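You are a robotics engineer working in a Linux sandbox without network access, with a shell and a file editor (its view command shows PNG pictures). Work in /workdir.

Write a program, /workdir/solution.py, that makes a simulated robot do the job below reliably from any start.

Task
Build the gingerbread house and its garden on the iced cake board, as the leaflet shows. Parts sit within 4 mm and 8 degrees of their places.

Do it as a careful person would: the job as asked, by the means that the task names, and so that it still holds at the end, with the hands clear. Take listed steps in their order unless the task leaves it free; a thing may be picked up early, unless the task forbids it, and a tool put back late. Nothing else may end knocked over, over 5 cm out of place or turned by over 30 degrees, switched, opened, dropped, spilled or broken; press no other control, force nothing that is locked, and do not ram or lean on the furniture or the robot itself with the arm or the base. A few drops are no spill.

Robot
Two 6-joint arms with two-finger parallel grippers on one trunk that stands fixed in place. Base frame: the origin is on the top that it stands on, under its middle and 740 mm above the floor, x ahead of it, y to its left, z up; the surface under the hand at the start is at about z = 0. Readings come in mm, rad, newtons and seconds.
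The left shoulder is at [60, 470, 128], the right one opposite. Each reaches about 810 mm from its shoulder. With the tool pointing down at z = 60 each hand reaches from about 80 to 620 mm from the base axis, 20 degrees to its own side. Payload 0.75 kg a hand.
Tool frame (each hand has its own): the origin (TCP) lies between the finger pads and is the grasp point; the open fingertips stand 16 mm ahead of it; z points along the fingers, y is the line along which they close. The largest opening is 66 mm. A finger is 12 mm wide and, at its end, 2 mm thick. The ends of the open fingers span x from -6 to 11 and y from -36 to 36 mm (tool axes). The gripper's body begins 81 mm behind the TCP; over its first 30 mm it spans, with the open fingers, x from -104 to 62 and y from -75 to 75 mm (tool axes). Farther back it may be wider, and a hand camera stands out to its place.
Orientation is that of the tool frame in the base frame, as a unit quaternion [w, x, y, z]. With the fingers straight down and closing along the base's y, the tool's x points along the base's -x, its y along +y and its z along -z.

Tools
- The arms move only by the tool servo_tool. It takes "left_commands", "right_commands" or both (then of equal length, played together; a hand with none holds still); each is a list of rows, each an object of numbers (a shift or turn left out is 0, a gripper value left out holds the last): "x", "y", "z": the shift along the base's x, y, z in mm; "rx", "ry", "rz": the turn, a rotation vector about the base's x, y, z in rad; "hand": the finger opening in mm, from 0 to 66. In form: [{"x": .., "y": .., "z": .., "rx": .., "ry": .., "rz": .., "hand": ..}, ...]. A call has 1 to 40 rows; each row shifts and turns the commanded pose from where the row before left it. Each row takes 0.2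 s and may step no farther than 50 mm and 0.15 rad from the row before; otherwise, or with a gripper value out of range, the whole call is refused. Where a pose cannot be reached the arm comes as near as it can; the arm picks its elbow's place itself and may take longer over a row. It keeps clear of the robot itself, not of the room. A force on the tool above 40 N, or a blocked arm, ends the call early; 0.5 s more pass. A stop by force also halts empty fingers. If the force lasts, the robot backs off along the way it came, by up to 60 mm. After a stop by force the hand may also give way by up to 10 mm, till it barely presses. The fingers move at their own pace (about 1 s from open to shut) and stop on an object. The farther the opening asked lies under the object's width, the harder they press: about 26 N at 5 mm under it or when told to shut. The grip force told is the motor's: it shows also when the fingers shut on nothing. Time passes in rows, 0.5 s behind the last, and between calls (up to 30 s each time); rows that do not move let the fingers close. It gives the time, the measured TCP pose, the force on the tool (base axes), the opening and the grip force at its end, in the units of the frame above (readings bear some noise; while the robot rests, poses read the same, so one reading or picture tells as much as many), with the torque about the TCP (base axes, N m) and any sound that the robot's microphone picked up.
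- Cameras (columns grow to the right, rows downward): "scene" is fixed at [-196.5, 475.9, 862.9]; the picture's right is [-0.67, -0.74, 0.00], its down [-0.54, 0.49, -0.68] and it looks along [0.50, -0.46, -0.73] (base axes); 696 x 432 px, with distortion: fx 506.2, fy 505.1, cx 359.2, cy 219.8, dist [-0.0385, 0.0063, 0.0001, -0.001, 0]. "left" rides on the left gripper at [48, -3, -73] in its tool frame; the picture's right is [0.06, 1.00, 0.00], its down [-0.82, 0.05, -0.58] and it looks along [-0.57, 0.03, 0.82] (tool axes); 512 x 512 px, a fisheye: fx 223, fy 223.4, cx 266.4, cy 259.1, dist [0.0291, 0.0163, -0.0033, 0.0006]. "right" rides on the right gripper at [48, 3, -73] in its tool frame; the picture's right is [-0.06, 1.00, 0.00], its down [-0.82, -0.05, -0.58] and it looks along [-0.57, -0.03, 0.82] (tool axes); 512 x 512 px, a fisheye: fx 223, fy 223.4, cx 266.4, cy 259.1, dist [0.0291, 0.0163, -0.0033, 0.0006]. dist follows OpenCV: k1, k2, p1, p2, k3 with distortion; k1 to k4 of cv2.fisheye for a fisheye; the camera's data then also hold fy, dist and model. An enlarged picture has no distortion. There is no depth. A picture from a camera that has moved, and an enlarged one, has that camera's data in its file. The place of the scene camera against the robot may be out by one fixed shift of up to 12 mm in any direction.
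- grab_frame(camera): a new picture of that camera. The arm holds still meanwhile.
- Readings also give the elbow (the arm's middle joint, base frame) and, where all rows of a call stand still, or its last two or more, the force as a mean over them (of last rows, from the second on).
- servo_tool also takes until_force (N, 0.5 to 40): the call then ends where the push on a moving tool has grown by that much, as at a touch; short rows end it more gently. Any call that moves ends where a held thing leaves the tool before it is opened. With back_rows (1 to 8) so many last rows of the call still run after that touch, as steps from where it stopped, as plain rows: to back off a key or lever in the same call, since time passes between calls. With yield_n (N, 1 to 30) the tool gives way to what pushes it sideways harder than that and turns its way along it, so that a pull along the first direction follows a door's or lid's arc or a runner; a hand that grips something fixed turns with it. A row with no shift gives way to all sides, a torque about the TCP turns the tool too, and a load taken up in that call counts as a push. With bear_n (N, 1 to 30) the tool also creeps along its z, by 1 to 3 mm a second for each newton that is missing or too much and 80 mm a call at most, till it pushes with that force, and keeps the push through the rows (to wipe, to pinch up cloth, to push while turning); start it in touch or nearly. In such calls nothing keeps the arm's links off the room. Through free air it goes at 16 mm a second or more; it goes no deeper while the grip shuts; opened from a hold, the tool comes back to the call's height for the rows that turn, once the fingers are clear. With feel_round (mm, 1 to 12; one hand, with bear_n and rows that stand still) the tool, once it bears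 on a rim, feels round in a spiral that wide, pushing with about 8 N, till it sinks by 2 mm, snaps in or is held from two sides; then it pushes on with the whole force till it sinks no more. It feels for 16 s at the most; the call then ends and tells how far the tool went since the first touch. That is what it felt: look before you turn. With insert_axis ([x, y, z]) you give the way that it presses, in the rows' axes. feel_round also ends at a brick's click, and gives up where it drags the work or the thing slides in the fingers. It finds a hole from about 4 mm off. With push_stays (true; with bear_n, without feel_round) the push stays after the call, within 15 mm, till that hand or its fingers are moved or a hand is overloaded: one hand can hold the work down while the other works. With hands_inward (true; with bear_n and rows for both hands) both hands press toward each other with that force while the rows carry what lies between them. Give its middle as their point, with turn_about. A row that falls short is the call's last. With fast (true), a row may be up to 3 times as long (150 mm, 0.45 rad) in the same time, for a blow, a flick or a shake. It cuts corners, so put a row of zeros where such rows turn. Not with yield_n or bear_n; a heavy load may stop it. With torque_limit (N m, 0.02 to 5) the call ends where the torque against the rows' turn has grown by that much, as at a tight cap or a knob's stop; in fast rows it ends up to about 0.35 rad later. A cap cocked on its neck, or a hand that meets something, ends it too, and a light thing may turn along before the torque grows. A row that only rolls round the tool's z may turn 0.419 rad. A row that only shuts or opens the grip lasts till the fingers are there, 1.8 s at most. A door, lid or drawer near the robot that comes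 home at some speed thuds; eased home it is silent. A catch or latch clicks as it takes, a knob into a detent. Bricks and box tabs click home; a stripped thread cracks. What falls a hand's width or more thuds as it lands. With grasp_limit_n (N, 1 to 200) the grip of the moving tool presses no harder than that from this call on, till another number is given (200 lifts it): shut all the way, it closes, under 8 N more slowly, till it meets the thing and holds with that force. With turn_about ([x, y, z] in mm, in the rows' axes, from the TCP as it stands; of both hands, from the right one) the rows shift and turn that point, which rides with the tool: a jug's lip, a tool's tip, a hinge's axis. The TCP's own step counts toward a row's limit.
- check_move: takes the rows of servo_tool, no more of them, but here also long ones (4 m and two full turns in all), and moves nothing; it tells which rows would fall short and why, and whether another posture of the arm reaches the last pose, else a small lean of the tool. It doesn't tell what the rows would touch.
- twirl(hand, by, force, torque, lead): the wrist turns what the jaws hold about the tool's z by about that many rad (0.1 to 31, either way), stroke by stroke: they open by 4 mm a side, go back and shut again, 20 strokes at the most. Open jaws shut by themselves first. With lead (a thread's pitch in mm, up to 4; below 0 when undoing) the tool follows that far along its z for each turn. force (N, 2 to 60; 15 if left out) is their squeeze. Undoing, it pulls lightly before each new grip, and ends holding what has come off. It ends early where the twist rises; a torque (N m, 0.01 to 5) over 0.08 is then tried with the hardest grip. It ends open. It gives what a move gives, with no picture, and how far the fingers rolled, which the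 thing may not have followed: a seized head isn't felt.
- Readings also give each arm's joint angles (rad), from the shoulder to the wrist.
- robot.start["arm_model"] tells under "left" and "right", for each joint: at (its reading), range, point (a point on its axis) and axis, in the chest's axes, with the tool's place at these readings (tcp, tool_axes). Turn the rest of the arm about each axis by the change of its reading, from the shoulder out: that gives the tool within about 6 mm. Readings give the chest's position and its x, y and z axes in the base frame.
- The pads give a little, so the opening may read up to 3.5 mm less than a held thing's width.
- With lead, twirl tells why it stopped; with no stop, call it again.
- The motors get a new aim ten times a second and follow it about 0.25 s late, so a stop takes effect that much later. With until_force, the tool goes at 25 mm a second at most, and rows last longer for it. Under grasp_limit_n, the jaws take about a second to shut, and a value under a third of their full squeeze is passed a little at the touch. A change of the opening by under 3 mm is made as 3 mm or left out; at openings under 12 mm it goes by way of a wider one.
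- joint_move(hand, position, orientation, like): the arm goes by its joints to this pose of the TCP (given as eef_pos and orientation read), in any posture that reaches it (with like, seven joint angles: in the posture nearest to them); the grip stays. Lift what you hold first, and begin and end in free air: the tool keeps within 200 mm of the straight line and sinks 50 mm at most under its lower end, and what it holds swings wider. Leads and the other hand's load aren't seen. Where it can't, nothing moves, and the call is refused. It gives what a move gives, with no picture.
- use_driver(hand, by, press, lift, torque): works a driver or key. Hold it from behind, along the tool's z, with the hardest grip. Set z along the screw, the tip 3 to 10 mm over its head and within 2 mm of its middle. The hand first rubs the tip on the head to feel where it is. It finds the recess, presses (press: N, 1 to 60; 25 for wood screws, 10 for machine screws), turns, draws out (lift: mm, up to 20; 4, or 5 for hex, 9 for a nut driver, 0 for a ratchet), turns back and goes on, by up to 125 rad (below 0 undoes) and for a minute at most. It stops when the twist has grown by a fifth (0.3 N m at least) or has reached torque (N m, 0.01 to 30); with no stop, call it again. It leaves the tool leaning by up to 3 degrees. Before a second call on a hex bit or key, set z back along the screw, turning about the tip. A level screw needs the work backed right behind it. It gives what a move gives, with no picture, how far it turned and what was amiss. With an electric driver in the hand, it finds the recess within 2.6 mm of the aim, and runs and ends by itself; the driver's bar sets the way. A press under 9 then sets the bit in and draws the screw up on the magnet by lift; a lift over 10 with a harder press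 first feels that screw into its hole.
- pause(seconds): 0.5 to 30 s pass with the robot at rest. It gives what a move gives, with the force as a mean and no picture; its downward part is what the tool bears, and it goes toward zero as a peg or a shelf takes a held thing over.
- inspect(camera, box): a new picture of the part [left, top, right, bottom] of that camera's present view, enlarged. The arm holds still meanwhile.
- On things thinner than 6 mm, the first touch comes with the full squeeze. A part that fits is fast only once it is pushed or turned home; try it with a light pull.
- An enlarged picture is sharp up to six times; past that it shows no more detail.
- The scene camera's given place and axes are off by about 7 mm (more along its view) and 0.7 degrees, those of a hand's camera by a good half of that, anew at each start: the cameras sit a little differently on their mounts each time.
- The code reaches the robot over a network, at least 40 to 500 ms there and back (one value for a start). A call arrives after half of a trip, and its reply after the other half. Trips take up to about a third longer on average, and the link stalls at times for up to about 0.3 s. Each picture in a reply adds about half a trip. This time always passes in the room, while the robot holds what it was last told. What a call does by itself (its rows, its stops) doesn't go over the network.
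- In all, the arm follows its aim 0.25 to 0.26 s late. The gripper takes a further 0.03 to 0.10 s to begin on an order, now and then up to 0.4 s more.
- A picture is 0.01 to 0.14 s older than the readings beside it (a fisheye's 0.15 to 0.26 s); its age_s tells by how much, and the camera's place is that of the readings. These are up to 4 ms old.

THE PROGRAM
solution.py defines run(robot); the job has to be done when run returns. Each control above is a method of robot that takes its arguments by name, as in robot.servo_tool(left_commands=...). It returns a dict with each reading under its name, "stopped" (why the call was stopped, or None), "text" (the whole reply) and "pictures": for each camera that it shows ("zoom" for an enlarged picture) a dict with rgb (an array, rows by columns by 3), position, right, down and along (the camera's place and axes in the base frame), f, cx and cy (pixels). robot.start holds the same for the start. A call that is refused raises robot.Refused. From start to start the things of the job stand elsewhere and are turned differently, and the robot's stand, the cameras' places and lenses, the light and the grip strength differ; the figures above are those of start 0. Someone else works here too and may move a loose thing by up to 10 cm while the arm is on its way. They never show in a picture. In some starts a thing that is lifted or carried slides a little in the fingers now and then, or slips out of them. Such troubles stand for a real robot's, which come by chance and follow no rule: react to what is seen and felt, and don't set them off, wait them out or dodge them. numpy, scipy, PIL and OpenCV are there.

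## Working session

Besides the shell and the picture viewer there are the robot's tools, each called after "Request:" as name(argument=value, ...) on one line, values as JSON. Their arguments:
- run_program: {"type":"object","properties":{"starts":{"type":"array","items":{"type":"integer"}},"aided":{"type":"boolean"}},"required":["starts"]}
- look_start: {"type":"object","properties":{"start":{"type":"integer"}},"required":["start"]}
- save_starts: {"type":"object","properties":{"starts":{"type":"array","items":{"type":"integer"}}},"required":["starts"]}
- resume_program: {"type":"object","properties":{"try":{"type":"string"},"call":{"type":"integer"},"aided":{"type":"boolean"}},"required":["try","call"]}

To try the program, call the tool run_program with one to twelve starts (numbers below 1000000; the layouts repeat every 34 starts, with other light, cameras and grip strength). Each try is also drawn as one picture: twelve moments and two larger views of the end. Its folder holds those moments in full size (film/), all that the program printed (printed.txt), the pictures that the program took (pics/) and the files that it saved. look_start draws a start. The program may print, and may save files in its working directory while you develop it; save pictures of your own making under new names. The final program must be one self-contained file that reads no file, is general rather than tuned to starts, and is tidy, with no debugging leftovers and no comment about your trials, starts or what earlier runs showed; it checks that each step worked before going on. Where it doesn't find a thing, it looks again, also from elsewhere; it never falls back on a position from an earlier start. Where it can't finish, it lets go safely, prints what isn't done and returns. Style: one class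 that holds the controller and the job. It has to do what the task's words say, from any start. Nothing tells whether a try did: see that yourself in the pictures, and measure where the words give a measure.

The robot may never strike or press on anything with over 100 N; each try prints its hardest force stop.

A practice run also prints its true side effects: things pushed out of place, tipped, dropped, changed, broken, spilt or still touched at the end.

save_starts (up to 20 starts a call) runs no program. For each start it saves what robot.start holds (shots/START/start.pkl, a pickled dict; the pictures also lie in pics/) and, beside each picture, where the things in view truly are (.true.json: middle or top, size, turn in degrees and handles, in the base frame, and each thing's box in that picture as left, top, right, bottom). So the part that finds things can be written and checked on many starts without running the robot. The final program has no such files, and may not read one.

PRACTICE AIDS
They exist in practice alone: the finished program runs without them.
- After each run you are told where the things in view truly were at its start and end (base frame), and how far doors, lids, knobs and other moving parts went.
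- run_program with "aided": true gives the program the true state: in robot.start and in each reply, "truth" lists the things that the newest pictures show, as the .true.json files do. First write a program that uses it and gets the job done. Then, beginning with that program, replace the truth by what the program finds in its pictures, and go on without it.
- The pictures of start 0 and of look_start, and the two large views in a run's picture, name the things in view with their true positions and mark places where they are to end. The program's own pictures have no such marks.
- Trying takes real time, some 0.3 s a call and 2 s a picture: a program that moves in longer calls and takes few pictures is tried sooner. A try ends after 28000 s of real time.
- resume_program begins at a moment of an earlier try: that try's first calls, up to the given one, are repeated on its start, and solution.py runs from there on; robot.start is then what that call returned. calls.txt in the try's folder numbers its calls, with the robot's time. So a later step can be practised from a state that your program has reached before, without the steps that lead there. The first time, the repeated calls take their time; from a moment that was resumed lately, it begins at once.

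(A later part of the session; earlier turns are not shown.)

```bash
cd /workdir && cat src/world.py src/kit.py
```

```text
from vision import *
from arm import *

# ---------------------------------------------------------------- what the robot believes
# Arms, cameras and things form a tree of frames. One Kalman filter holds the errors of all of them.


def add_node(belief, parent, local, sigma=None, **more):
    """A new frame at local on its parent; with sigma, its pose is among the unknowns."""
    item = Record(parent=parent, local=local, slot=None, **more)
    if sigma is not None:
        item.slot = slice(len(belief.P), len(belief.P) + len(sigma))
        belief.P = block_diag(belief.P, np.diag(sigma ** 2))
    belief.nodes.append(item)
    settle(belief)
    return item


def about(rates, lever):
    """Shifts and turns of a rigid body, taken at a point that lies lever away."""
    return np.vstack([rates[:3] + np.cross(rates[3:].T, lever).T, rates[3:]])


def settle(belief):
    """Works out each frame's pose T, and the rates at which it moves with the unknowns."""
    def depth(item):
        return 0 if item.parent is None else 1 + depth(item.parent)

    for item in sorted(belief.nodes, key=depth):
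        item.rates = np.zeros((6, len(belief.P)))
        if hasattr(item, 'q'):
            shares = error_shares(item.hand, item.q)
            q = item.q + shares @ item.local
            item.T, item.rates[:, item.slot] = forward(item.hand, q), jacobian(item.hand, q) @ shares
            continue
        base = np.eye(4) if item.parent is None else item.parent.T
        item.T = base @ item.local
        if item.parent is not None:
            item.rates = about(item.parent.rates, item.T[:3, 3] - base[:3, 3])
        if item.slot is not None:
            item.rates[:3, item.slot][:, :3] = item.rates[3:, item.slot][:, 3:] = base[:3, :3]
    for view in belief.views:
        view.T = view.camera.T


def shift(belief, step):
    for item in belief.nodes:
        if item.slot is not None:
            item.local = item.local + step[item.slot] if hasattr(item, 'q') else nudged(item.local, step[item.slot])
    settle(belief)


def remember(belief):
    return belief.P.copy(), [item.local for item in belief.nodes]


def recall(belief, memory):
    belief.P = memory[0].copy()
    for item, local in zip(belief.nodes, memory[1]):
        item.local = local
    settle(belief)


def loosen(belief, item, sigma, axes=np.eye(3), keep=1.0, pivot=(0, 0, 0)):
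    """Adds doubt about a frame's pose along the given axes of its parent, with turns about pivot on the frame."""
    belief.P[item.slot] *= keep
    belief.P[:, item.slot] *= keep
    root = about(np.kron(np.eye(2), axes) * sigma, -item.local[:3, :3] @ pivot)
    belief.P[item.slot, item.slot] += root @ root.T


def reparent(belief, item, parent):
    """Hangs a frame on another parent, where it is; the doubt about it goes along."""
    base = np.eye(4) if parent is None else parent.T
    own = item.rates - (0 if parent is None else about(parent.rates, item.T[:3, 3] - base[:3, 3]))
    change = np.eye(len(belief.P))
    change[item.slot] = np.kron(np.eye(2), base[:3, :3].T) @ own
    belief.P = change @ belief.P @ change.T
    item.parent, item.local = parent, inverse(base) @ item.T
    loosen(belief, item, spread(0.05, 0.05))
    settle(belief)


def relative_rates(view, thing, point):
    """How a thing moves against a camera with the unknowns, as a shift of point and a turn about it."""
    return about(thing.rates, point - thing.T[:3, 3]) - about(view.camera.rates, point - view.T[:3, 3])


def search(belief, pairs, tries=1200):
    """The likely change of the unknowns at which the outlines fit best, and that fit.

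    Each of the pairs holds a view, a thing, and all the things that may hide it there."""
    stencils = [(stencil(*pair, limit=max(120, 400 // len(pairs))), pair[1]) for pair in pairs]
    stencils = [(marks, thing, marks.points.mean(0)) for marks, thing in stencils if len(marks.points) > 12]
    if not stencils:
        return np.zeros(len(belief.P)), 0.0
    rates = [relative_rates(marks.view, thing, centre) for marks, thing, centre in stencils]
    motion = 0
    for (marks, _, centre), rate in zip(stencils, rates):
        moves = pixel_rates(marks.view, marks.points)
        J = np.concatenate([moves, np.cross((marks.points - centre)[:, None], moves)], -1).reshape(-1, 6)
        motion = motion + rate.T @ (J.T @ J) @ rate / len(marks.points) / len(stencils)
    root = np.linalg.cholesky(belief.P + 1e-12 * np.eye(len(belief.P)))
    sizes, ways = np.linalg.eigh(root.T @ motion @ root)
    sizes, ways = sizes[-6:].clip(0), root @ ways[:, -6:]
    rng = np.random.default_rng(1)
    pool = np.vstack([np.zeros(6), rng.normal(size=(int(np.clip(sizes.sum() * 6, 100, tries)), 6)) * 1.2])
    for pixels in (6.0, 4.0, 2.5, 1.5, 1.0, 0.7):
        fit = 0
        for (marks, _, centre), rate in zip(stencils, rates):
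            steps = pool @ (rate @ ways).T
            turns = Rotation.from_rotvec(steps[:, 3:]).as_matrix().transpose(0, 2, 1)
            fit = fit + agreement(marks, (marks.points - centre) @ turns + (centre + steps[:, :3])[:, None])
        order = np.argsort(0.003 * (pool ** 2).sum(1) - fit / len(stencils))
        best, quality = pool[order[0]], fit[order[0]] / len(stencils)
        elite = pool[order[:int(6 * pixels) + 4]]
        scatter = 0.7 * rng.normal(size=(200, 6)) / np.sqrt(2 + sizes / pixels ** 2)
        pool = np.vstack([elite, elite[rng.integers(len(elite), size=200)] + scatter])
    return ways @ best, float(quality)


def misses(line):
    """For the edges found on an outline: how they move as the thing shifts and turns, how far off they lie, and their noise."""
    view, normals = line.view, line.normals[line.found]
    points = carry(line.thing.T, line.points[line.found])
    local = carry(inverse(view.T), points)
    pull = np.einsum('nk,nkj->nj', normals, pixel_rates(view, points))
    return (np.c_[pull, np.cross(points - line.thing.T[:3, 3], pull)],
            ((line.targets[line.found] - project(view, local)) * normals).sum(1),
            0.6 ** 2 + (0.25 * view.f / np.linalg.norm(local, axis=1)) ** 2)


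def evidence(belief, lines, scale, power):
    """The normal equations of the edges found, with those that lie far off weighed down."""
    H, g = np.zeros_like(belief.P), np.zeros(len(belief.P))
    for line in lines:
        if line.found.any():
            J, miss, noise = misses(line)
            weight = 1 / (1 + miss ** 2 / (scale ** 2 + noise / 3)) ** power / (noise + scale ** 2)
            rate = relative_rates(line.view, line.thing, line.thing.T[:3, 3])
            H += rate.T @ (J.T @ (J * weight[:, None])) @ rate
            g += rate.T @ (J.T @ (weight * miss))
    return H, g


def widening(line, axis, sigma):
    """By what share a thing looks wider along an axis of its own than its outline, if it may also lie a little otherwise."""
    if line.found.sum() < 20:
        return 0.0
    J, miss, noise = misses(line)
    J = np.c_[J * spread(1, 1), sigma * (J[:, :3] @ line.thing.T[:3, :3] @ axis) * (line.points[line.found] @ axis)]
    step = np.zeros(7)
    for scale in (9, 4, 2, 1, 0, 0):
        weight = 1 / (noise + scale + 2 * (miss - J @ step) ** 2)
        step = np.linalg.solve(J.T @ (J * weight[:, None]) + np.eye(7), J.T @ (weight * miss))
    return sigma * step[6]


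def refine(belief, pairs, moved):
    """Fits the unknowns, which have been moved from their prior, to the pairs' edges; gives the outlines."""
    for reach, scale, power in ((6, 2.5, 1), (4, 1.5, 1), (3, 0.8, 2), (2, 0.5, 2)):
        lines = [find_edges(outline(*pair), reach) for pair in pairs]
        for _ in range(3):
            H, g = evidence(belief, lines, scale, power)
            after = np.linalg.solve(np.eye(len(g)) + belief.P @ H, belief.P)
            step = after @ (g + H @ moved) - moved
            shift(belief, step)
            moved = moved + step
    belief.P = (after + after.T) / 2
    return lines


def pinned(view, **more):
    """A picture that is taken to lie just where it now is believed to."""
    return Record(**{**vars(view), 'camera': Record(rates=np.zeros((6, 6))), **more})


def on_trial(body, T, sigma):
    """A belief of its own about one thing, to try a pose or a shape in pinned pictures; gives both."""
    trial = Record(P=np.zeros((0, 0)), nodes=[], views=[])
    return trial, add_node(trial, None, T, sigma, body=body)
from vision import *
from arm import *

# ---------------------------------------------------------------- the gripper

PINCH = np.array([3.2, 0.0, 10.0])
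FINGERS = [solid((BLACK, [np.r_[block((-1.8, 8.2), (-0.1, 1.6), [15]), block((-18.3, 17), (4.5, 21.6), [-30])] * flip]),
                 (OTHER, [np.r_[block((-18, 17), (5, 21), [-29]), block((-30, 31), (3, 27), (-41, -54)),
                                block((-21, 21), (4, 26), [-75])] * flip])) for flip in ([1, 1, 1], [1, -1, 1])]
PALM = solid((OTHER, [block((-24, 24), (-75, 75), (-75, -102)), block((24, 60), (-13, 13), (-72, -100)),
                      block((-104, -30), (-26, 26), (-91, -140)), block((-38, 38), (-38, 38), (-102, -240))]))
FOREARM_BODY = solid((OTHER, [block((-40, 300), (-42, 42), (-38, 38))]))
ROOM = placed(solid((OTHER, [block((-200, 700), (-700, 700), (-40, 0)), lathe([(62, 0), (62, 45), (35, 700)], sides=8),
                             plate([(470, 0), (700, 0), (700, 420)], 800, -50),
                             block((-200, 700), (-640, -578), (0, 700))]
                     + [block(xs, (y - half, y + half), (0, top)) for y in (470, -470)
                        for xs, half, top in (((-60, 160), 105, 100), ((0, 120), 60, 300))])), np.eye(4))

# ---------------------------------------------------------------- the kit, in mm
# A biscuit's frame lies in the middle of its foot, with x along it and z up. A roof's frame lies under it.

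THICK, ICING, TRAY = 6.65, 14.0, 10.0
SOCKET = solid((OTHER, [lathe([(10, -TRAY), (10, 16)], sides=12)]))


def biscuits(*outlines):
    return [plate(outline, THICK) for outline in outlines]


def oblong(left, right, low, high):
    return [(left, low), (right, low), (right, high), (left, high)]


def gable_body(doorway):
    sides = biscuits(oblong(36, 44, 0, 30.2), [(44, 0), (58, 0), (58, 50), (50.9, 57.1), (44, 64)],
                     [(50.9, 57.1), (58.7, 63.5), (64.3, 57.7), (58, 50)])
    sides += biscuits(oblong(13, 36, 0, doorway)) if doorway else []
    middle = biscuits([(-36, doorway), (36, doorway), (36, 72), (0, 108), (-36, 72)])
    pane = plate(oblong(-9.5, 9.5, 57, 77) if doorway else oblong(-15, 15, 31, 62), THICK + 0.1)
    return solid((GINGER, mirrored(sides) + middle), (OTHER, [pane]))


def notched(half, height, notch, depth, flare):
    """A slab with two notches in its foot, where it crosses the gables."""
    inner, outer = 40 - notch, 40 + notch
    ends = biscuits([(outer + flare[0], 0), (half, 0), (half, depth), (outer, depth), (outer, flare[1])])
    middle = [(side * x, z) for x, z in ((inner - flare[0], 0), (inner, flare[1]), (inner, depth)) for side in (1, -1)]
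    return mirrored(ends) + biscuits(middle, oblong(-half, half, depth, height))


def tree_body(split):
    sides = biscuits([(4.2, 0), (26.7, 0), (14.6, 24.2), (4.2, 24.2)],
                     [(4.2, 24.2), (21.6, 24.2), (9.5, 47.2), (4.2, 47.2)])
    if split:
        sides += biscuits([(4.2, 47.2), (15.6, 47.2), (6.9, 61.6), (4.2, 61.6)])
        return solid((GREEN, mirrored(sides) + biscuits(oblong(-4.2, 4.2, 0, 31.6))))
    top = biscuits(oblong(-4.2, 4.2, 32.7, 47.2), [(-15.6, 47.2), (15.6, 47.2), (0, 73)])
    return solid((GREEN, mirrored(sides) + top))


def cane_body():
    """Fourteen stripes up the stem and ten round the hook, white and red by turns."""
    def stripe(T, length):
        return carry(T, lathe([(3.9, -length / 2), (3.9, length / 2)], sides=12))

    stripes = [stripe(pose(z=z), 4) for z in range(2, 56, 4)]
    stripes += [stripe(pose(11, 0, 56, pitch=angle) @ pose(-10.83), 3.82) for angle in range(10, 200, 20)]
    return solid((RED, stripes[1::2]), (OTHER, stripes[::2]))


def board_body():
    def rail(x, y, yaw, offset, length):
        profile = [(0, 0), (4.25, 0), (4.25, 11.35), (3.75, 11.7), (1.5, 11.7), (0, 9.5)]
        return carry(pose(x, y, ICING, yaw) @ pose(offset), plate(profile, length))

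    def rails(x, y, yaw, length):
        return [rail(x, y, yaw + side, 4.23, length) for side in (90, -90)]

    def stops(x, y, yaw, offset):
        return [rail(x, y, yaw + side, offset, 8.8) for side in (0, 180)]

    blue = rails(0, 85, 0, 61) + stops(0, 85, 0, 59.2) + stops(0, 5, 0, 59.2)
    blue += rails(-21, -25, 90, 16.7) + stops(-21, -25, 90, 13.1) + [lathe([(9, ICING), (9, ICING + 16.1)], 92, -40)]
    blue += mirrored(rails(24, 5, 0, 13) + rails(80, -98, 0, 46.9) + stops(80, -98, 0, 33.2)
                     + rails(102, 34.5, 90, 11.5) + rails(102, 65.5, 90, 11.5) + stops(102, 50, 90, 28.1)
                     + [lathe([(10.5, ICING), (10.5, ICING + 16.2)], 26, -98)])
    path = [lathe([(7.15, ICING - 1), (7.15, ICING + 0.5)], x, -26 - 19 * k)
            for k, x in enumerate((-0.85, 4.35, 8.9, 5.7, -0.2))]
    return solid((BLUE, blue), (COCOA, path), (WHITE, [block((-138, 138), (-118, 118), (0, 10.5)),
                                                       block((-134, 134), (-114, 114), (1, ICING))]))


def across(points, yaws, width, cost=0.0, pitch=0.0, eye=-np.inf):
    """Lines along which the fingers may close: through points, along the y axis turned by each yaw.

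    The hand's camera has to be higher than eye."""
    return [(pose(*point, yaw) @ pose(roll=pitch), width, cost, eye) for point in points for yaw in yaws]


def faces(body, step, to_biscuit=np.eye(4), cost=0.0):
    """Lines through a biscuit's faces, a little within its rim."""
    grid = block(np.arange(-9, 10) * step, [0], np.arange(1, 110, step))
    ring = carry(pose(roll=90), lathe([(1, 0)], sides=12))
    covered = [(distances(body, carry(to_biscuit, (grid[:, None] + radius * ring).reshape(-1, 3)), 1) < 0)
               .reshape(len(grid), -1).mean(1) for radius in (2.0, 5.5, 16.0)]
    return [(to_biscuit @ pose(*point), 7.0, cost + 4 * (1 - share), -np.inf)
            for point, core, share, wide in zip(grid, *covered) if core == 1 and share > 0.55 and wide < 1]


def rack(length):
    return solid((OTHER, [block((-length / 2, length / 2), (-8.5, 8.5), (-TRAY, 12))]))


def kind(body, lines, rests, holder=None, twin=True, far=None):
    """A sort of part: its body, where it can be pinched, how it can lie, what holds it upright, how it looks from afar."""
    size = np.prod(body.highs - body.lows, axis=1)
    rests = [pose(z=-carry(T, body.corners)[:, 2].min()) @ T for T in rests]
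    return Record(body=body, far=far or body, lines=lines, rests=rests, holder=holder, grasps=None, templates={},
                  centre=size @ body.middles / size.sum(), twins=[pose(), pose(yaw=180)] if twin else [pose()])


def make_kinds():
    flat = [pose(), pose(roll=90)]
    roof_frame = pose(0, -41.7, THICK / 2, roll=-90)
    window, doorway, pointed, split = gable_body(0), gable_body(47.8), tree_body(False), tree_body(True)
    wall = solid((GINGER, notched(57.8, 59.5, 4.23, 30.5, (2, 1.5))))
    slab = (GINGER, [carry(roof_frame, piece) for piece in notched(57.6, 83.4, 4.83, 13.9, (1.9, 3.7))])
    roof = solid(slab, (RED, [lathe([(8.6, THICK), (8.6, 16.4), (6.55, 22.8)], sides=14)]))
    fence = solid((GINGER, biscuits(*[[(x, 0), (x + 16, 0), (x + 16, 25.5), (x + 8, 33.4), (x, 25.5)]
                                      for x in (-32, -16, 0, 16)])))
    arch = [(11.85 * np.cos(a), 31.2 + 12.15 * np.sin(a)) for a in np.linspace(0, np.pi, 9)]
    door = solid((COCOA, biscuits([(-11.85, 0), (11.85, 0)] + arch)))
    disc = lathe([(12.55, -3.4), (13.9, -2), (13.9, 2), (12.55, 3.4)], sides=24)
    lollipop = solid((YELLOW, [carry(pose(z=53.2, roll=90), disc)]), (WHITE, [lathe([(2.5, 0), (2.5, 40)], sides=10)]))
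    chimney = solid((COCOA, mirrored([plate([(0, 13.2), (13.1, 0), (15.7, 0), (15.7, 34), (0, 34)], 21.6)])),
                    (WHITE, [block((-16.35, 16.35), (-11.35, 11.35), (34, 36.9))]))
    prongs = across([(51, 0, 38), (-51, 0, 38)], [90], 14, 3)
    boughs = across([(0, 0, 25)], [90], 43, 3) + across([(0, 0, 48)], [90], 31, 4)
    cane, round_about = cane_body(), range(0, 180, 30)
    return {
        'window gable': kind(window, faces(window, 7) + prongs, flat, rack(62)),
        'doorway gable': kind(doorway, faces(doorway, 7) + across([(35.5, 0, 24), (-35.5, 0, 24)], [90], 45, 3), flat, rack(62)),
        'wall': kind(wall, faces(wall, 6.5) + across([(0, 0, 30)], [0], 60, 3, 90), flat, rack(62)),
        'door': kind(door, faces(door, 5) + across([(0, 0, 15), (0, 0, 28)], [90], 24, 2), flat, rack(17)),
        'roof': kind(roof, across([(0, 0, 14)], round_about, 17.4, eye=55) + across([(0, 0, 16.5)], round_about, 17.4, 1, eye=55)
                     + faces(solid(slab), 12.5, roof_frame @ pose(z=6), 3), [pose(), pose(roll=158), pose(roll=202)], twin=False),
        'chimney': kind(chimney, across([(0, 0, 24)], [0], 22) + across([(0, 0, 24)], [90], 32, 0.5)
                        + across([(9, 0, 16), (-9, 0, 16)], [0], 22, 1), flat + [pose(pitch=90), pose(roll=180)]),
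        'split-top tree': kind(split, faces(split, 4.5) + boughs, flat, rack(40)),
        'pointed tree': kind(pointed, faces(pointed, 4.5) + boughs, flat, rack(40)),
        'fence': kind(fence, faces(fence, 4) + across([(8, 0, 17), (-8, 0, 17)], [0], 34, 3, 90), flat, rack(47)),
        'lollipop': kind(lollipop, across([(0, 0, 53), (0, 0, 58)], [0], 7) + across([(0, 0, 53)], [90], 28, 2)
                         + across([(0, 0, 28)], round_about, 5, 2), [pose(), pose(roll=89)], SOCKET),
        'cane': kind(cane, across([(3.3, 0, 63.7), (11.1, 0, 67), (0, 0, 55)], [0], 8)
                     + across([(0, 0, 30), (0, 0, 45)], round_about, 8, 1.5), flat + [pose(roll=-90)], SOCKET,
                     twin=False, far=solid((STRIPED, cane.clouds)))}


def step(name, place, depth, lean=0.0):
    """A step of the leaflet: a part goes to a place on the board; it first touches depth before that.

    It comes from straight above, or from a way that leans by so many degrees toward the board's x."""
    return Record(name=name, place=place, depth=depth, up=pose(pitch=lean)[:3, 2])


LEAFLET = ([step('window gable', pose(0, 85, ICING), 11.7), step('doorway gable', pose(0, 5, ICING), 11.7)]
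           + [step('wall', pose(x, 45, ICING, 90), 72.0) for x in (40, -40)]
           + [step('door', pose(-21, -25, ICING, 90), 11.7)]
           + [step('roof', pose(31.1 * s, 45, ICING + 77.1, 90 * s, roll=45), 14.2, -34 * s) for s in (1, -1)]
           + [step('chimney', pose(0, 67, ICING + 104.7), 8.0)]
           + [step('split-top tree', pose(x, 50, ICING, 90), 11.7) for x in (102, -102)]
           + [step('pointed tree', pose(x, 50, ICING), 61.8) for x in (102, -102)]
           + [step('fence', pose(x, -98, ICING), 11.7) for x in (80, -80)]
           + [step('lollipop', pose(92, -40, ICING), 16.2)]
           + [step('cane', pose(26 * s, -98, ICING, 90 - 90 * s), 16.2) for s in (1, -1)])
```

```bash
cd /workdir && cat src/plan.py src/find.py
```

```text
from kit import *

# ---------------------------------------------------------------- choosing grasps

UP = np.array([0, 0, 1.0])
OTHER_HAND = {'left': 'right', 'right': 'left'}
STAND_OFF, SPARE_OPENING, HAND_OVER_COST = 40.0, 14.0, 3.0
FINGER_POINTS = np.vstack([block((-1.8, 3.2, 8.2), [0.7], [15]), block((-5, 2, 10), (1, 5), [6]),
                           block((-11, 13), [7], [-10]), block((-30, 31), [15], [-45])])


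def hand_at(T, width):
    """The gripper's bodies at the tool pose T."""
    return [placed(body, T @ frame((0, y, 0), np.eye(3))) for body, y in zip(FINGERS + [PALM], (width / 2, -width / 2, 0))]


def opening(width):
    return min(width + SPARE_OPENING, 66.0)


def raised(T, height, up=UP):
    return frame(height * up, np.eye(3)) @ T


def backed(T, length):
    return T @ frame((0, 0, -length), np.eye(3))


def stand_off(T, width, things):
    """How far a hand has to draw back from the tool pose T to be well clear of things."""
    return next((back for back in (STAND_OFF, 52, 64) if clearance(hand_at(backed(T, back), width), things, 13, 13) >= 13), 76)


def grasps(sort):
    """All tool poses, in the frame of a sort of part, at which the fingers can close on it, with their costs."""
    if sort.grasps is None:
        turns = np.array([pose(pitch=a) @ pose(yaw=b) @ pose(*-PINCH) for a in range(0, 360, 15) for b in (0, 180)])
        T = np.array([line[0] @ turns for line in sort.lines]).reshape(-1, 4, 4)
        width, cost, eye = (np.repeat([line[k] for line in sort.lines], len(turns)) for k in (1, 2, 3))
        steps = np.arange(0, 40, 2.0)
        behind = (T[:, None] @ np.c_[PINCH - steps[:, None] * [0, 0, 1], np.ones(len(steps))][..., None])[..., :3, 0]
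        depth = ((distances(sort.body, behind.reshape(-1, 3), 1) < 0).reshape(len(T), -1) * steps).max(1)
        cost = cost + (depth - 14).clip(0) / 8 + (8 - depth).clip(0) / 4
        usable = (depth <= 22) & ((T @ (48, 0, -73, 1))[:, 2] > eye)
        sort.grasps = [Record(T=T[k], width=width[k], cost=cost[k], fits=None) for k in np.nonzero(usable)[0]]
    return sort.grasps


def fits(sort, grasp):
    """Whether the hand gets round the part, and shuts on it, without meeting it anywhere else."""
    if grasp.fits is None:
        part = [placed(sort.body, np.eye(4))]
        stages = [(0, grasp.width + 2)] + [(back, opening(grasp.width)) for back in (0, 15)]
        grasp.fits = all(clearance(hand_at(backed(grasp.T, back), width), part, 1, 0.7) >= 0.7 for back, width in stages)
    return grasp.fits


def strain(sort, part, tools, postures):
    """The cost of holding a part with the tool poses: by their tilt, the part's leverage, the joints' limits and the stretch."""
    lever = (tools @ np.r_[PINCH, 1] - part @ np.r_[sort.centre, 1])[..., :2]
    room = np.min([leeway(q) for q in postures], axis=0)
    tilt = np.degrees(np.arccos(np.clip(-tools[..., 2, 2], -1, 1)))
    cost = (tilt / 40) ** 2 + np.hypot(1, np.linalg.norm(lever, axis=-1) / 10) - 1 + ((8 - room).clip(0) / 5) ** 2
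    return np.where(room > 1, cost + ((52 - np.degrees(postures[0][..., 2])).clip(0) / 8) ** 2, np.inf)


def crowding(room):
    return np.where(room >= 1.5, (8 - room) ** 2 / 14, np.inf)


def station(sort, part, rise, things, joints, choices, cost):
    """A pose at which a part is taken or left along the straight way rise, with each hand's costs there.

    How near the hand comes to other things is at first judged by a few points of its fingers."""
    tools = part @ np.array([grasp.T for grasp in choices])
    ways = (tools, raised(tools, 1, rise), backed(tools, STAND_OFF))
    costs = {hand: cost + strain(sort, part, tools, [joints(hand, T) for T in ways]) for hand in SIDE}
    live = np.nonzero(np.isfinite(np.minimum(*costs.values())))[0]
    spans = np.array([(0, opening(choices[k].width) / 2, 0) for k in live]).reshape(-1, 1, 3)
    points = np.concatenate([(FINGER_POINTS + spans) * [1, side, 1] for side in (1, -1)], 1)
    points = (points @ tools[live, :3, :3].transpose(0, 2, 1) + tools[live, None, :3, 3]).reshape(-1, 3)
    room = np.full(len(choices), 8.0)
    for thing in things:
        apart = distances(thing.body, carry(inverse(thing.T), points), 8).reshape(len(live), 2 * len(FINGER_POINTS))
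        room[live] = np.minimum(room[live], apart.min(1))
    costs = {hand: costs[hand] + crowding(room) for hand in SIDE}
    return Record(sort=sort, part=part, rise=rise, things=things, choices=choices, costs=costs, room=room, checked=set())


def check_station(place, k):
    """Puts right a station's costs by how near the whole hand comes to other things; gives what that adds."""
    if k in place.checked:
        return 0.0
    grasp, room = place.choices[k], place.room[k]
    T = place.part @ grasp.T
    stages = [(backed(T, back), opening(grasp.width)) for back in (0, 15, STAND_OFF)]
    stages += [(raised(T, share, place.rise), grasp.width) for share in (1 / 3, 2 / 3, 1)]
    for T, width in stages:
        room = clearance(hand_at(T, width), place.things, room, 1.5) if room >= 1.5 else room
    more = crowding(room) - crowding(place.room[k]) if room >= 1.5 and fits(place.sort, grasp) else np.inf
    place.checked.add(k)
    for costs in place.costs.values():
        costs[k] += more
    return more


MID_AIR = np.array([pose(270, 0, 275, yaw, roll=roll) @ pose(pitch=pitch) for yaw in range(0, 360, 20)
                    for roll in (0, 45, 90, -45, -90) for pitch in range(0, 360, 20)])
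HAND_BALLS = np.array([(3, 0, 11, 7), (0, 0, -12, 13), (0, 0, -48, 29), (42, 0, -86, 16), (-67, 0, -115, 32)])


def meeting(sort, giver, given, taken, things, joints):
    """The cost and the part's pose for a hand-over from the giver's grasp to the other hand's."""
    room = 10.0
    for back in (0, 15):
        for a, b in ((given, taken), (taken, given)):
            room = clearance(hand_at(backed(a.T, back), opening(a.width)), hand_at(b.T, b.width), room, 4)
            if room < 4:
                return np.inf, None
    poses = MID_AIR @ frame(-(given.T[:3, 3] + taken.T[:3, 3]) / 2, np.eye(3))
    poses = poses[np.argsort(-SIDE[giver] * (poses @ (given.T[:, 2] - taken.T[:, 2]))[:, 1])[:400]]
    pairs = ((giver, given), (OTHER_HAND[giver], taken))
    costs = sum(strain(sort, poses, poses @ grasp.T, [joints(hand, backed(poses @ grasp.T, back)) for back in (0, 60)])
                for hand, grasp in pairs) / 2
    for k in np.argsort(costs)[:4]:
        bodies = [body for _, grasp in pairs for body in hand_at(poses[k] @ grasp.T, opening(grasp.width))]
        if np.isfinite(costs[k]) and clearance(bodies + [placed(sort.body, poses[k])], things, 20, 20) >= 20:
            return HAND_OVER_COST + costs[k] + (10 - room) ** 2 / 16, poses[k]
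    return np.inf, None


def hand_over_bounds(tools):
    """For each two grasps, about the least that a hand-over between them costs."""
    balls = (tools @ np.c_[HAND_BALLS[:, :3], np.ones(len(HAND_BALLS))].T)[:, :3].transpose(2, 0, 1)
    room = np.full((len(tools), len(tools)), 10.0)
    for a, first in zip(balls, HAND_BALLS[:, 3]):
        for b, second in zip(balls, HAND_BALLS[:, 3]):
            room = np.minimum(room, cdist(a, b) - first - second)
    facing = tools[:, :3, 2] @ tools[:, :3, 2].T
    return np.where((room > 2) & (facing < 0.4), HAND_OVER_COST + 1.5 - facing + (10 - room) ** 2 / 16, np.inf)


def plan_route(sort, source, goals, things, joints, held=None, shunned=()):
    """The cheapest way of a part from its source, or from the (hand, grasp) that holds it, to one of the goals.

    Sources and goals are (pose, rise, cost); grasps like the shunned ones cost more. Gives the legs, each with a hand,
    its grasp and the part's pose at its end, which is a hand-over in mid-air on all but the last; none if there is no way.
    The graph of grasps begins with hopeful costs; those on its best path are worked out till that path holds."""
    choices = grasps(sort) + ([held[1]] if held else [])
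    places = [station(sort, T, rise, things, joints, choices, cost) for T, rise, cost in goals + [source]]
    start, own, swaps, met = places.pop(), np.array([grasp.cost for grasp in choices]), None, {}
    tools = np.array([grasp.T for grasp in choices])
    for T in shunned:
        own += 1.5 * (((tools * T)[:, :3, :3].sum((1, 2)) > 2.85) & (np.linalg.norm((tools - T)[:, :3, 3], axis=1) < 14))
    if held:
        start.costs = {hand: np.r_[np.full(len(own) - 1, np.inf), 0 if hand == held[0] else np.inf] for hand in SIDE}
        start.checked = {len(own) - 1}
    best, route = np.inf, []
    for patience in np.arange(0, 8, 0.01):
        paths = []
        for hand in SIDE:
            reached, trail = start.costs[hand] + own, []
            while len(trail) < 4:
                ends = reached + np.array([place.costs[hand] for place in places])
                paths.append((ends.min(), hand, *np.unravel_index(ends.argmin(), ends.shape), trail))
                live = np.nonzero(reached + HAND_OVER_COST + 2 < min(path[0] for path in paths))[0]
                if not len(live):
                    break
                swaps = swaps or dict(zip(SIDE, np.tile(hand_over_bounds(tools), (2, 1, 1))))
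                steps = reached[live, None] + swaps[hand][live]
                reached, trail, hand = steps.min(0) + own, trail + [live[steps.argmin(0)]], OTHER_HAND[hand]
        bound, hand, goal, k, trail = min(paths, key=lambda path: path[0])
        if best <= bound + patience:
            break
        legs = [Record(hand=hand, k=k, end=places[goal].part)]
        for earlier in trail[::-1]:
            legs.insert(0, Record(hand=OTHER_HAND[legs[0].hand], k=earlier[legs[0].k]))
        cost = bound + check_station(start, legs[0].k) + check_station(places[goal], k)
        for leg in legs[1:]:
            own[leg.k] += 0 if fits(sort, choices[leg.k]) else np.inf
            cost += 0 if np.isfinite(own[leg.k]) else np.inf
        for leg, later in zip(legs, legs[1:]):
            key = (leg.hand, leg.k, later.k)
            if key not in met and np.isfinite(cost):
                more, met[key] = meeting(sort, leg.hand, choices[leg.k], choices[later.k], things, joints)
                cost, swaps[leg.hand][key[1:]] = cost + more - swaps[leg.hand][key[1:]], more
            leg.end = met.get(key)
        if cost < best:
            best, route = cost, [Record(hand=leg.hand, grasp=choices[leg.k], end=leg.end, cost=cost) for leg in legs]
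    return route


# ---------------------------------------------------------------- ways through the air, and places to look from

JOINT_LEVERS = np.array([650.0, 650.0, 500.0, 260.0, 300.0, 130.0])
REST = {hand: backward(hand, pose(330, -385 * side, 265) @ DOWN) for hand, side in SIDE.items()}


def lifted(q, height):
    """A posture in which the shoulder alone has raised the tool by about height."""
    return q - [0, height / 550, 0, 0, 0, 0]


def find_way(hand, start, end, bodies, things, margin):
    """Postures from start to end between which bodies(q), the arm and its load, keep clear of things; or None."""
    def room(q):
        return clearance(bodies(q), things, 40.0)

    def passable(a, b):
        length, done = np.linalg.norm((b - a) * JOINT_LEVERS), 0.0
        while done < length:
            q = a + (b - a) * done / length
            need = min(margin, *(least + 0.1 * np.linalg.norm((q - tip) * JOINT_LEVERS) for tip, least, _ in tips))
            spare = room(q) - need
            if spare < 0 or leeway(q) < min(0, *(slack - 0.5 for _, _, slack in tips)):
                return False
            done += spare + max(need, 0) / 2 + 2
        return True

    tips = [(q, room(q) - 1.5, leeway(q)) for q in (start, end)]
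    nodes = [start, end, REST[hand], lifted(REST[hand], 90)]
    for q in (start, end):
        nodes += [lifted(q, height) for height in (40, 90, 160, 240)]
        nodes += [backward(hand, move(forward(hand, q), 60)) for move in (backed, raised)]
        nodes += [np.r_[lifted(q, 160)[:3], REST[hand][3:5], q[5]], np.r_[REST[hand][:3], q[3:]]]
    lengths = cdist(nodes * JOINT_LEVERS, nodes * JOINT_LEVERS) + 40
    good = set()
    while True:
        total, before = dijkstra(lengths, indices=0, return_predecessors=True)
        if not np.isfinite(total[1]):
            return None
        path = [1]
        while path[0] != 0:
            path.insert(0, before[path[0]])
        for a, b in sorted(set(zip(path, path[1:])) - good):
            if not passable(nodes[a], nodes[b]):
                lengths[a, b] = lengths[b, a] = np.inf
                break
            good.add((a, b))
        else:
            return [nodes[k] for k in path[1:]]


def sighting(eye, target, mount, slants):
    """Tool poses whose camera lies at eye and sees the target beside the fingers, slant degrees off their way."""
    way = target - eye
    facing = pose(*eye, np.degrees(np.arctan2(way[1], way[0])), np.degrees(np.arccos(unit(way)[2])))
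    return np.array([facing @ pose(yaw=spin) @ pose(pitch=slant) @ pose(*-mount[:3, 3])
                     for slant in slants for spin in range(0, 360, 30)])


def vantage_points(marks, things, other=None):
    """Places around some marks, best first by how near and unhidden they are, and by what they add to another hand's view."""
    centre = marks.mean(0)
    ways = np.array([pose(yaw=around, pitch=-up)[:3, 0] for up in (15, 28, 42, 58, 75) for around in range(0, 360, 15)])
    free = np.array([first_met(things, mark, ways)[0] for mark in marks])
    worth = np.where(ways[:, 2] < 0.3, 0.8, 1.0)
    if other:
        worth *= 0.1 + np.linalg.norm(np.cross(ways, unit(other.camera.T[:3, 3] - centre)), axis=1) ** 2
        worth *= 0.6 + 0.4 * np.abs(ways @ other.tool.T[:3, 1])
    places = [((free[:, k] > reach).mean() ** 2 * share / np.sqrt(reach), k, reach)
              for k, share in enumerate(worth) for reach in (170, 220, 280, 350)]
    return [centre + ways[k] * reach for score, k, reach in sorted(places, reverse=True) if score > 0.002]
from kit import *
from world import *

# ---------------------------------------------------------------- finding things anywhere on the table
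# The space over the table is cut into cells. Each colour's hull tells how many pictures show that colour at a cell.

CELL, CORNER, CELLS = 3.0, np.array([30.0, -570.0, 0.0]), np.array([150, 380, 46])


TRACE = [] #DEV


def cue(view, colour):
    """A colour's likeness with the gaps that icing, stripes and gloss leave in it closed, but not those that show wood."""
    if ('cue', colour) not in view.masks:
        r, g, b = np.moveaxis(view.rgb + 6, -1, 0)
        mask = np.float32(ramp(likeness(view, colour) * (ramp(np.log(r / g), 0.12, 0.3) if colour == STRIPED else 1), 0.1, 0.5))
        size = {BLUE: 3, WHITE: 1, GINGER: 9, YELLOW: 9}.get(colour, 5)
        closed = cv2.morphologyEx(mask, cv2.MORPH_CLOSE, cv2.getStructuringElement(cv2.MORPH_ELLIPSE, (size, size)))
        if colour in (GINGER, COCOA):
            closed = cv2.dilate(closed, np.ones((5, 5))) * ramp(cv2.blur(np.log(g * g / r / b), (2, 2)), 0.12, 0.02)
        view.masks['cue', colour] = np.float32(np.maximum(mask, closed))
    return view.masks['cue', colour]


def fixed(view):
    """A hand camera's picture, taken to lie where it now is believed to, with the cells that it shows beside the fingers."""
    fingers = cv2.dilate(np.uint8(likeness(view, BLACK) > 0.3), np.ones((7, 7), np.uint8))
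    rows, columns = np.indices(fingers.shape) - np.array([view.cy, view.cx])[:, None, None]
    clear = ((rows < -60) | (fingers == 0)) & (rows < 85) & (np.hypot(rows, columns) < 250)
    layer = np.indices((1, *CELLS[1:])).reshape(3, -1).T * CELL + CORNER + CELL / 2
    cells, pixels = [], []
    for k in range(CELLS[0]):
        local = carry(inverse(view.T), layer + [k * CELL, 0, 0]).astype(np.float32)
        reach = np.linalg.norm(local, axis=1)
        near = np.nonzero((reach < 480) & (local[:, 2] > 0.43 * reach))[0]
        at = project(view, local[near]).round().astype(np.int32).clip(0, 511) @ np.int32([1, 512])
        shown = clear.ravel()[at]
        cells.append(np.int32(near[shown] + k * len(layer)))
        pixels.append(at[shown])
    return pinned(view, clear=clear, cells=np.concatenate(cells), pixels=np.concatenate(pixels), masks={})


def covered(view, things):
    """Which pixels some things cover."""
    picture = np.zeros((512, 512), np.uint8)
    for thing in things:
        for cloud in thing.body.clouds:
            local = carry(inverse(view.T) @ thing.T, cloud)
            if (local[:, 2] > 0.1 * np.linalg.norm(local, axis=1)).all():
                cv2.fillConvexPoly(picture, cv2.convexHull((16 * project(view, local)).astype(np.int32)), 1, shift=4)
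    return picture


def explain(views, things):
    """Marks the pixels that show known things."""
    for view in views:
        view.known = cv2.dilate(covered(view, things), np.ones((5, 5), np.uint8)) > 0


def hull(views, colour):
    """For each cell, how far the pictures agree that it has a colour; those in which known things hide it count little."""
    shown, seen = np.zeros(CELLS.prod(), np.float32), np.full(CELLS.prod(), 0.5, np.float32)
    for view in views:
        shown[view.cells] += (cue(view, colour) * np.where(view.known, 0.15, 1)).ravel()[view.pixels]
        seen[view.cells] += np.where(view.known, 0.3, 1).ravel()[view.pixels]
    return (shown / seen).reshape(CELLS) ** 2


def template(body, colour, T, floor, count=90):
    """Points within a body's pieces of one colour, and just around them, as it rests at T; none lower than floor."""
    rng = np.random.default_rng(0)
    own = solid((colour, [cloud for cloud, each in zip(body.clouds, body.colours) if each == colour]))
    points = own.middle + (own.half + 9) * rng.uniform(-1, 1, (int(np.prod(own.half + 9) / 3), 3))
    points = points[carry(T, points)[:, 2] > floor]
    apart = distances(own, points, 9)
    return carry(T, points[apart < -0.5][:count]), carry(T, points[(apart > 4) & (apart < 8)][:count])


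def sweep(shares, within, around, levels, yaws, area):
    """For each yaw, how well and where in an area a template's points best match a hull; it may stand on several levels."""
    middle = within.mean(0) * [1, 1, 0]
    points = np.r_[within, around] - middle
    weights = np.r_[np.full(len(within), 1 / len(within)), np.full(len(around), -0.7 / len(around))].astype(np.float32)
    strides, spots = np.array([CELLS[1] * CELLS[2], CELLS[2], 1]), np.argwhere(area)
    for yaw in yaws:
        steps = np.floor(carry(pose(CELL / 2, CELL / 2, 0, yaw), points) / CELL).astype(int) @ strides
        cells = (spots @ strides[:2])[:, None] + steps
        scores = np.array([shares.take(cells + int(level / CELL), mode='clip') @ weights for level in levels])
        level, spot = np.unravel_index(scores.argmax(), scores.shape)
        yield scores.max(), pose(*CORNER[:2] + (spots[spot] + 0.5) * CELL, levels[level], yaw) @ pose(*-middle)


def find_board(views, body):
    """Where the board's blue rails and sockets show best in some pictures."""
    explain(views, [])
    shares = cv2.GaussianBlur(hull(views, BLUE), (0, 0), 0.8)
    blue = cv2.GaussianBlur(shares[:, :, int((ICING + 8) / CELL)], (0, 0), 30)
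    return max(sweep(shares, *template(body, BLUE, np.eye(4), ICING + 4, 150), [0], range(0, 360, 3), blue > 0.75 * blue.max()),
               key=lambda match: match[0])[1]


def guesses(shares, colour, sorts, area, count=8):
    """The likeliest parts that stand or lie in an area of a hull, each sort and way of resting in its different turns."""
    found = []
    for sort in sorts:
        for k, rest in enumerate(sort.rests):
            holder = sort.holder if k == 0 else None
            sort.templates[k] = sort.templates.get(k) or template(sort.far, colour, rest, 13 if holder else 1)
            yaws = range(0, 360 // len(sort.twins) if k == 0 else 360, 5)
            scores, poses = zip(*sweep(shares, *sort.templates[k], [TRAY] if holder else [0, 6, 12], yaws, area))
            for j in np.argsort(scores)[::-1]:
                if scores[j] >= max(scores[(j + step) % len(scores)] for step in range(-8, 9)):
                    found.append(Record(score=scores[j] * (1.2 if k == 0 else 1), sort=sort, T=poses[j] @ rest, holder=holder))
    return sorted(found, key=lambda guess: -guess.score)[:count]


def bodies_of(guess):
    return [placed(body, guess.T) for body in (guess.sort.far, guess.holder) if body]


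def fit_guess(views, guess, known):
    """Moves a guessed part to where its outline best fits the pictures."""
    trial, part = on_trial(guess.sort.far, guess.T, spread(3, 3, 2, 1.5, 1.5, 3) if guess.holder else spread(4, 4, 4, 4, 4, 6))
    pairs = [(view, part, [part] + bodies_of(guess)[1:] + known) for view in views
             if np.linalg.norm(view.T[:3, 3] - part.T[:3, 3]) < 480 and covered(view, [part])[view.clear].any()]
    shift(trial, search(trial, pairs, 300)[0])
    return weigh_guess(views, guess, T=part.T)


def weigh_guess(views, guess, **changes):
    """A changed guess, with a count of how many more pixels it explains than it contradicts."""
    guess = Record(**{**vars(guess), **changes, 'gain': 0.0})
    things = bodies_of(guess)
    for view in views:
        rows, columns = np.nonzero(covered(view, things[:1]) & view.clear & ~view.known)
        if len(rows) and np.linalg.norm(view.T[:3, 3] - guess.T[:3, 3]) < 480:
            colours = first_met(things, view.T[:3, 3], unproject(view, np.c_[columns, rows]) @ view.T[:3, :3].T)[1]
            for colour in set(guess.sort.far.colours) - {OTHER}:
                guess.gain += (cue(view, colour)[rows, columns][colours == colour] - 0.4).sum()
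    return guess


def find_parts(views, wanted, known):
    """Looks for one part of each sort in the list wanted, beside known things; gives those found, with their poses."""
    found = []
    for colour in (GINGER, GREEN, COCOA, STRIPED, YELLOW):
        left = [sort for sort in wanted if sort.far.colours[0] == colour]
        places = np.moveaxis(np.indices(CELLS[:2]), 0, -1)
        open_places = np.ones(CELLS[:2], bool)
        for _ in range(len(left) + 4):
            if not left:
                break
            explain(views, known)
            shares = hull(views, colour)
            mass = cv2.GaussianBlur((shares ** 2).sum(2), (0, 0), 3) * open_places
            apart = CELL * np.linalg.norm(places - np.unravel_index(mass.argmax(), mass.shape), axis=-1)
            sorts = list({id(sort): sort for sort in left}.values())
            area = apart < max(sort.body.half.max() for sort in sorts)
            best = max((fit_guess(views, guess, known) for guess in guesses(shares, colour, sorts, area)),
                       key=lambda guess: guess.gain)
            alike = [weigh_guess(views, best, sort=sort, T=best.T @ pose(yaw=yaw)) for sort in sorts for yaw in (0, 180)]
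            best = max(alike, key=lambda guess: guess.gain)
            best.rivals = sorted([a for a in alike if a is best or a.sort is not best.sort or len(a.sort.twins) == 1] + [Record(**{**vars(best), 'gain': 0})] * 2, key=lambda guess: -guess.gain) #DEV
            TRACE.append((colour, mass.max(), CORNER[:2] + CELL * np.array(np.unravel_index(mass.argmax(), mass.shape)), best)) #DEV
            if best.score > 0.15 and best.gain > 60:
                found.append(best)
                known = known + bodies_of(best)
                del left[[sort is best.sort for sort in left].index(True)]
            else:
                open_places &= apart > 30
        for view in views:
            view.masks.clear()
    return found
```

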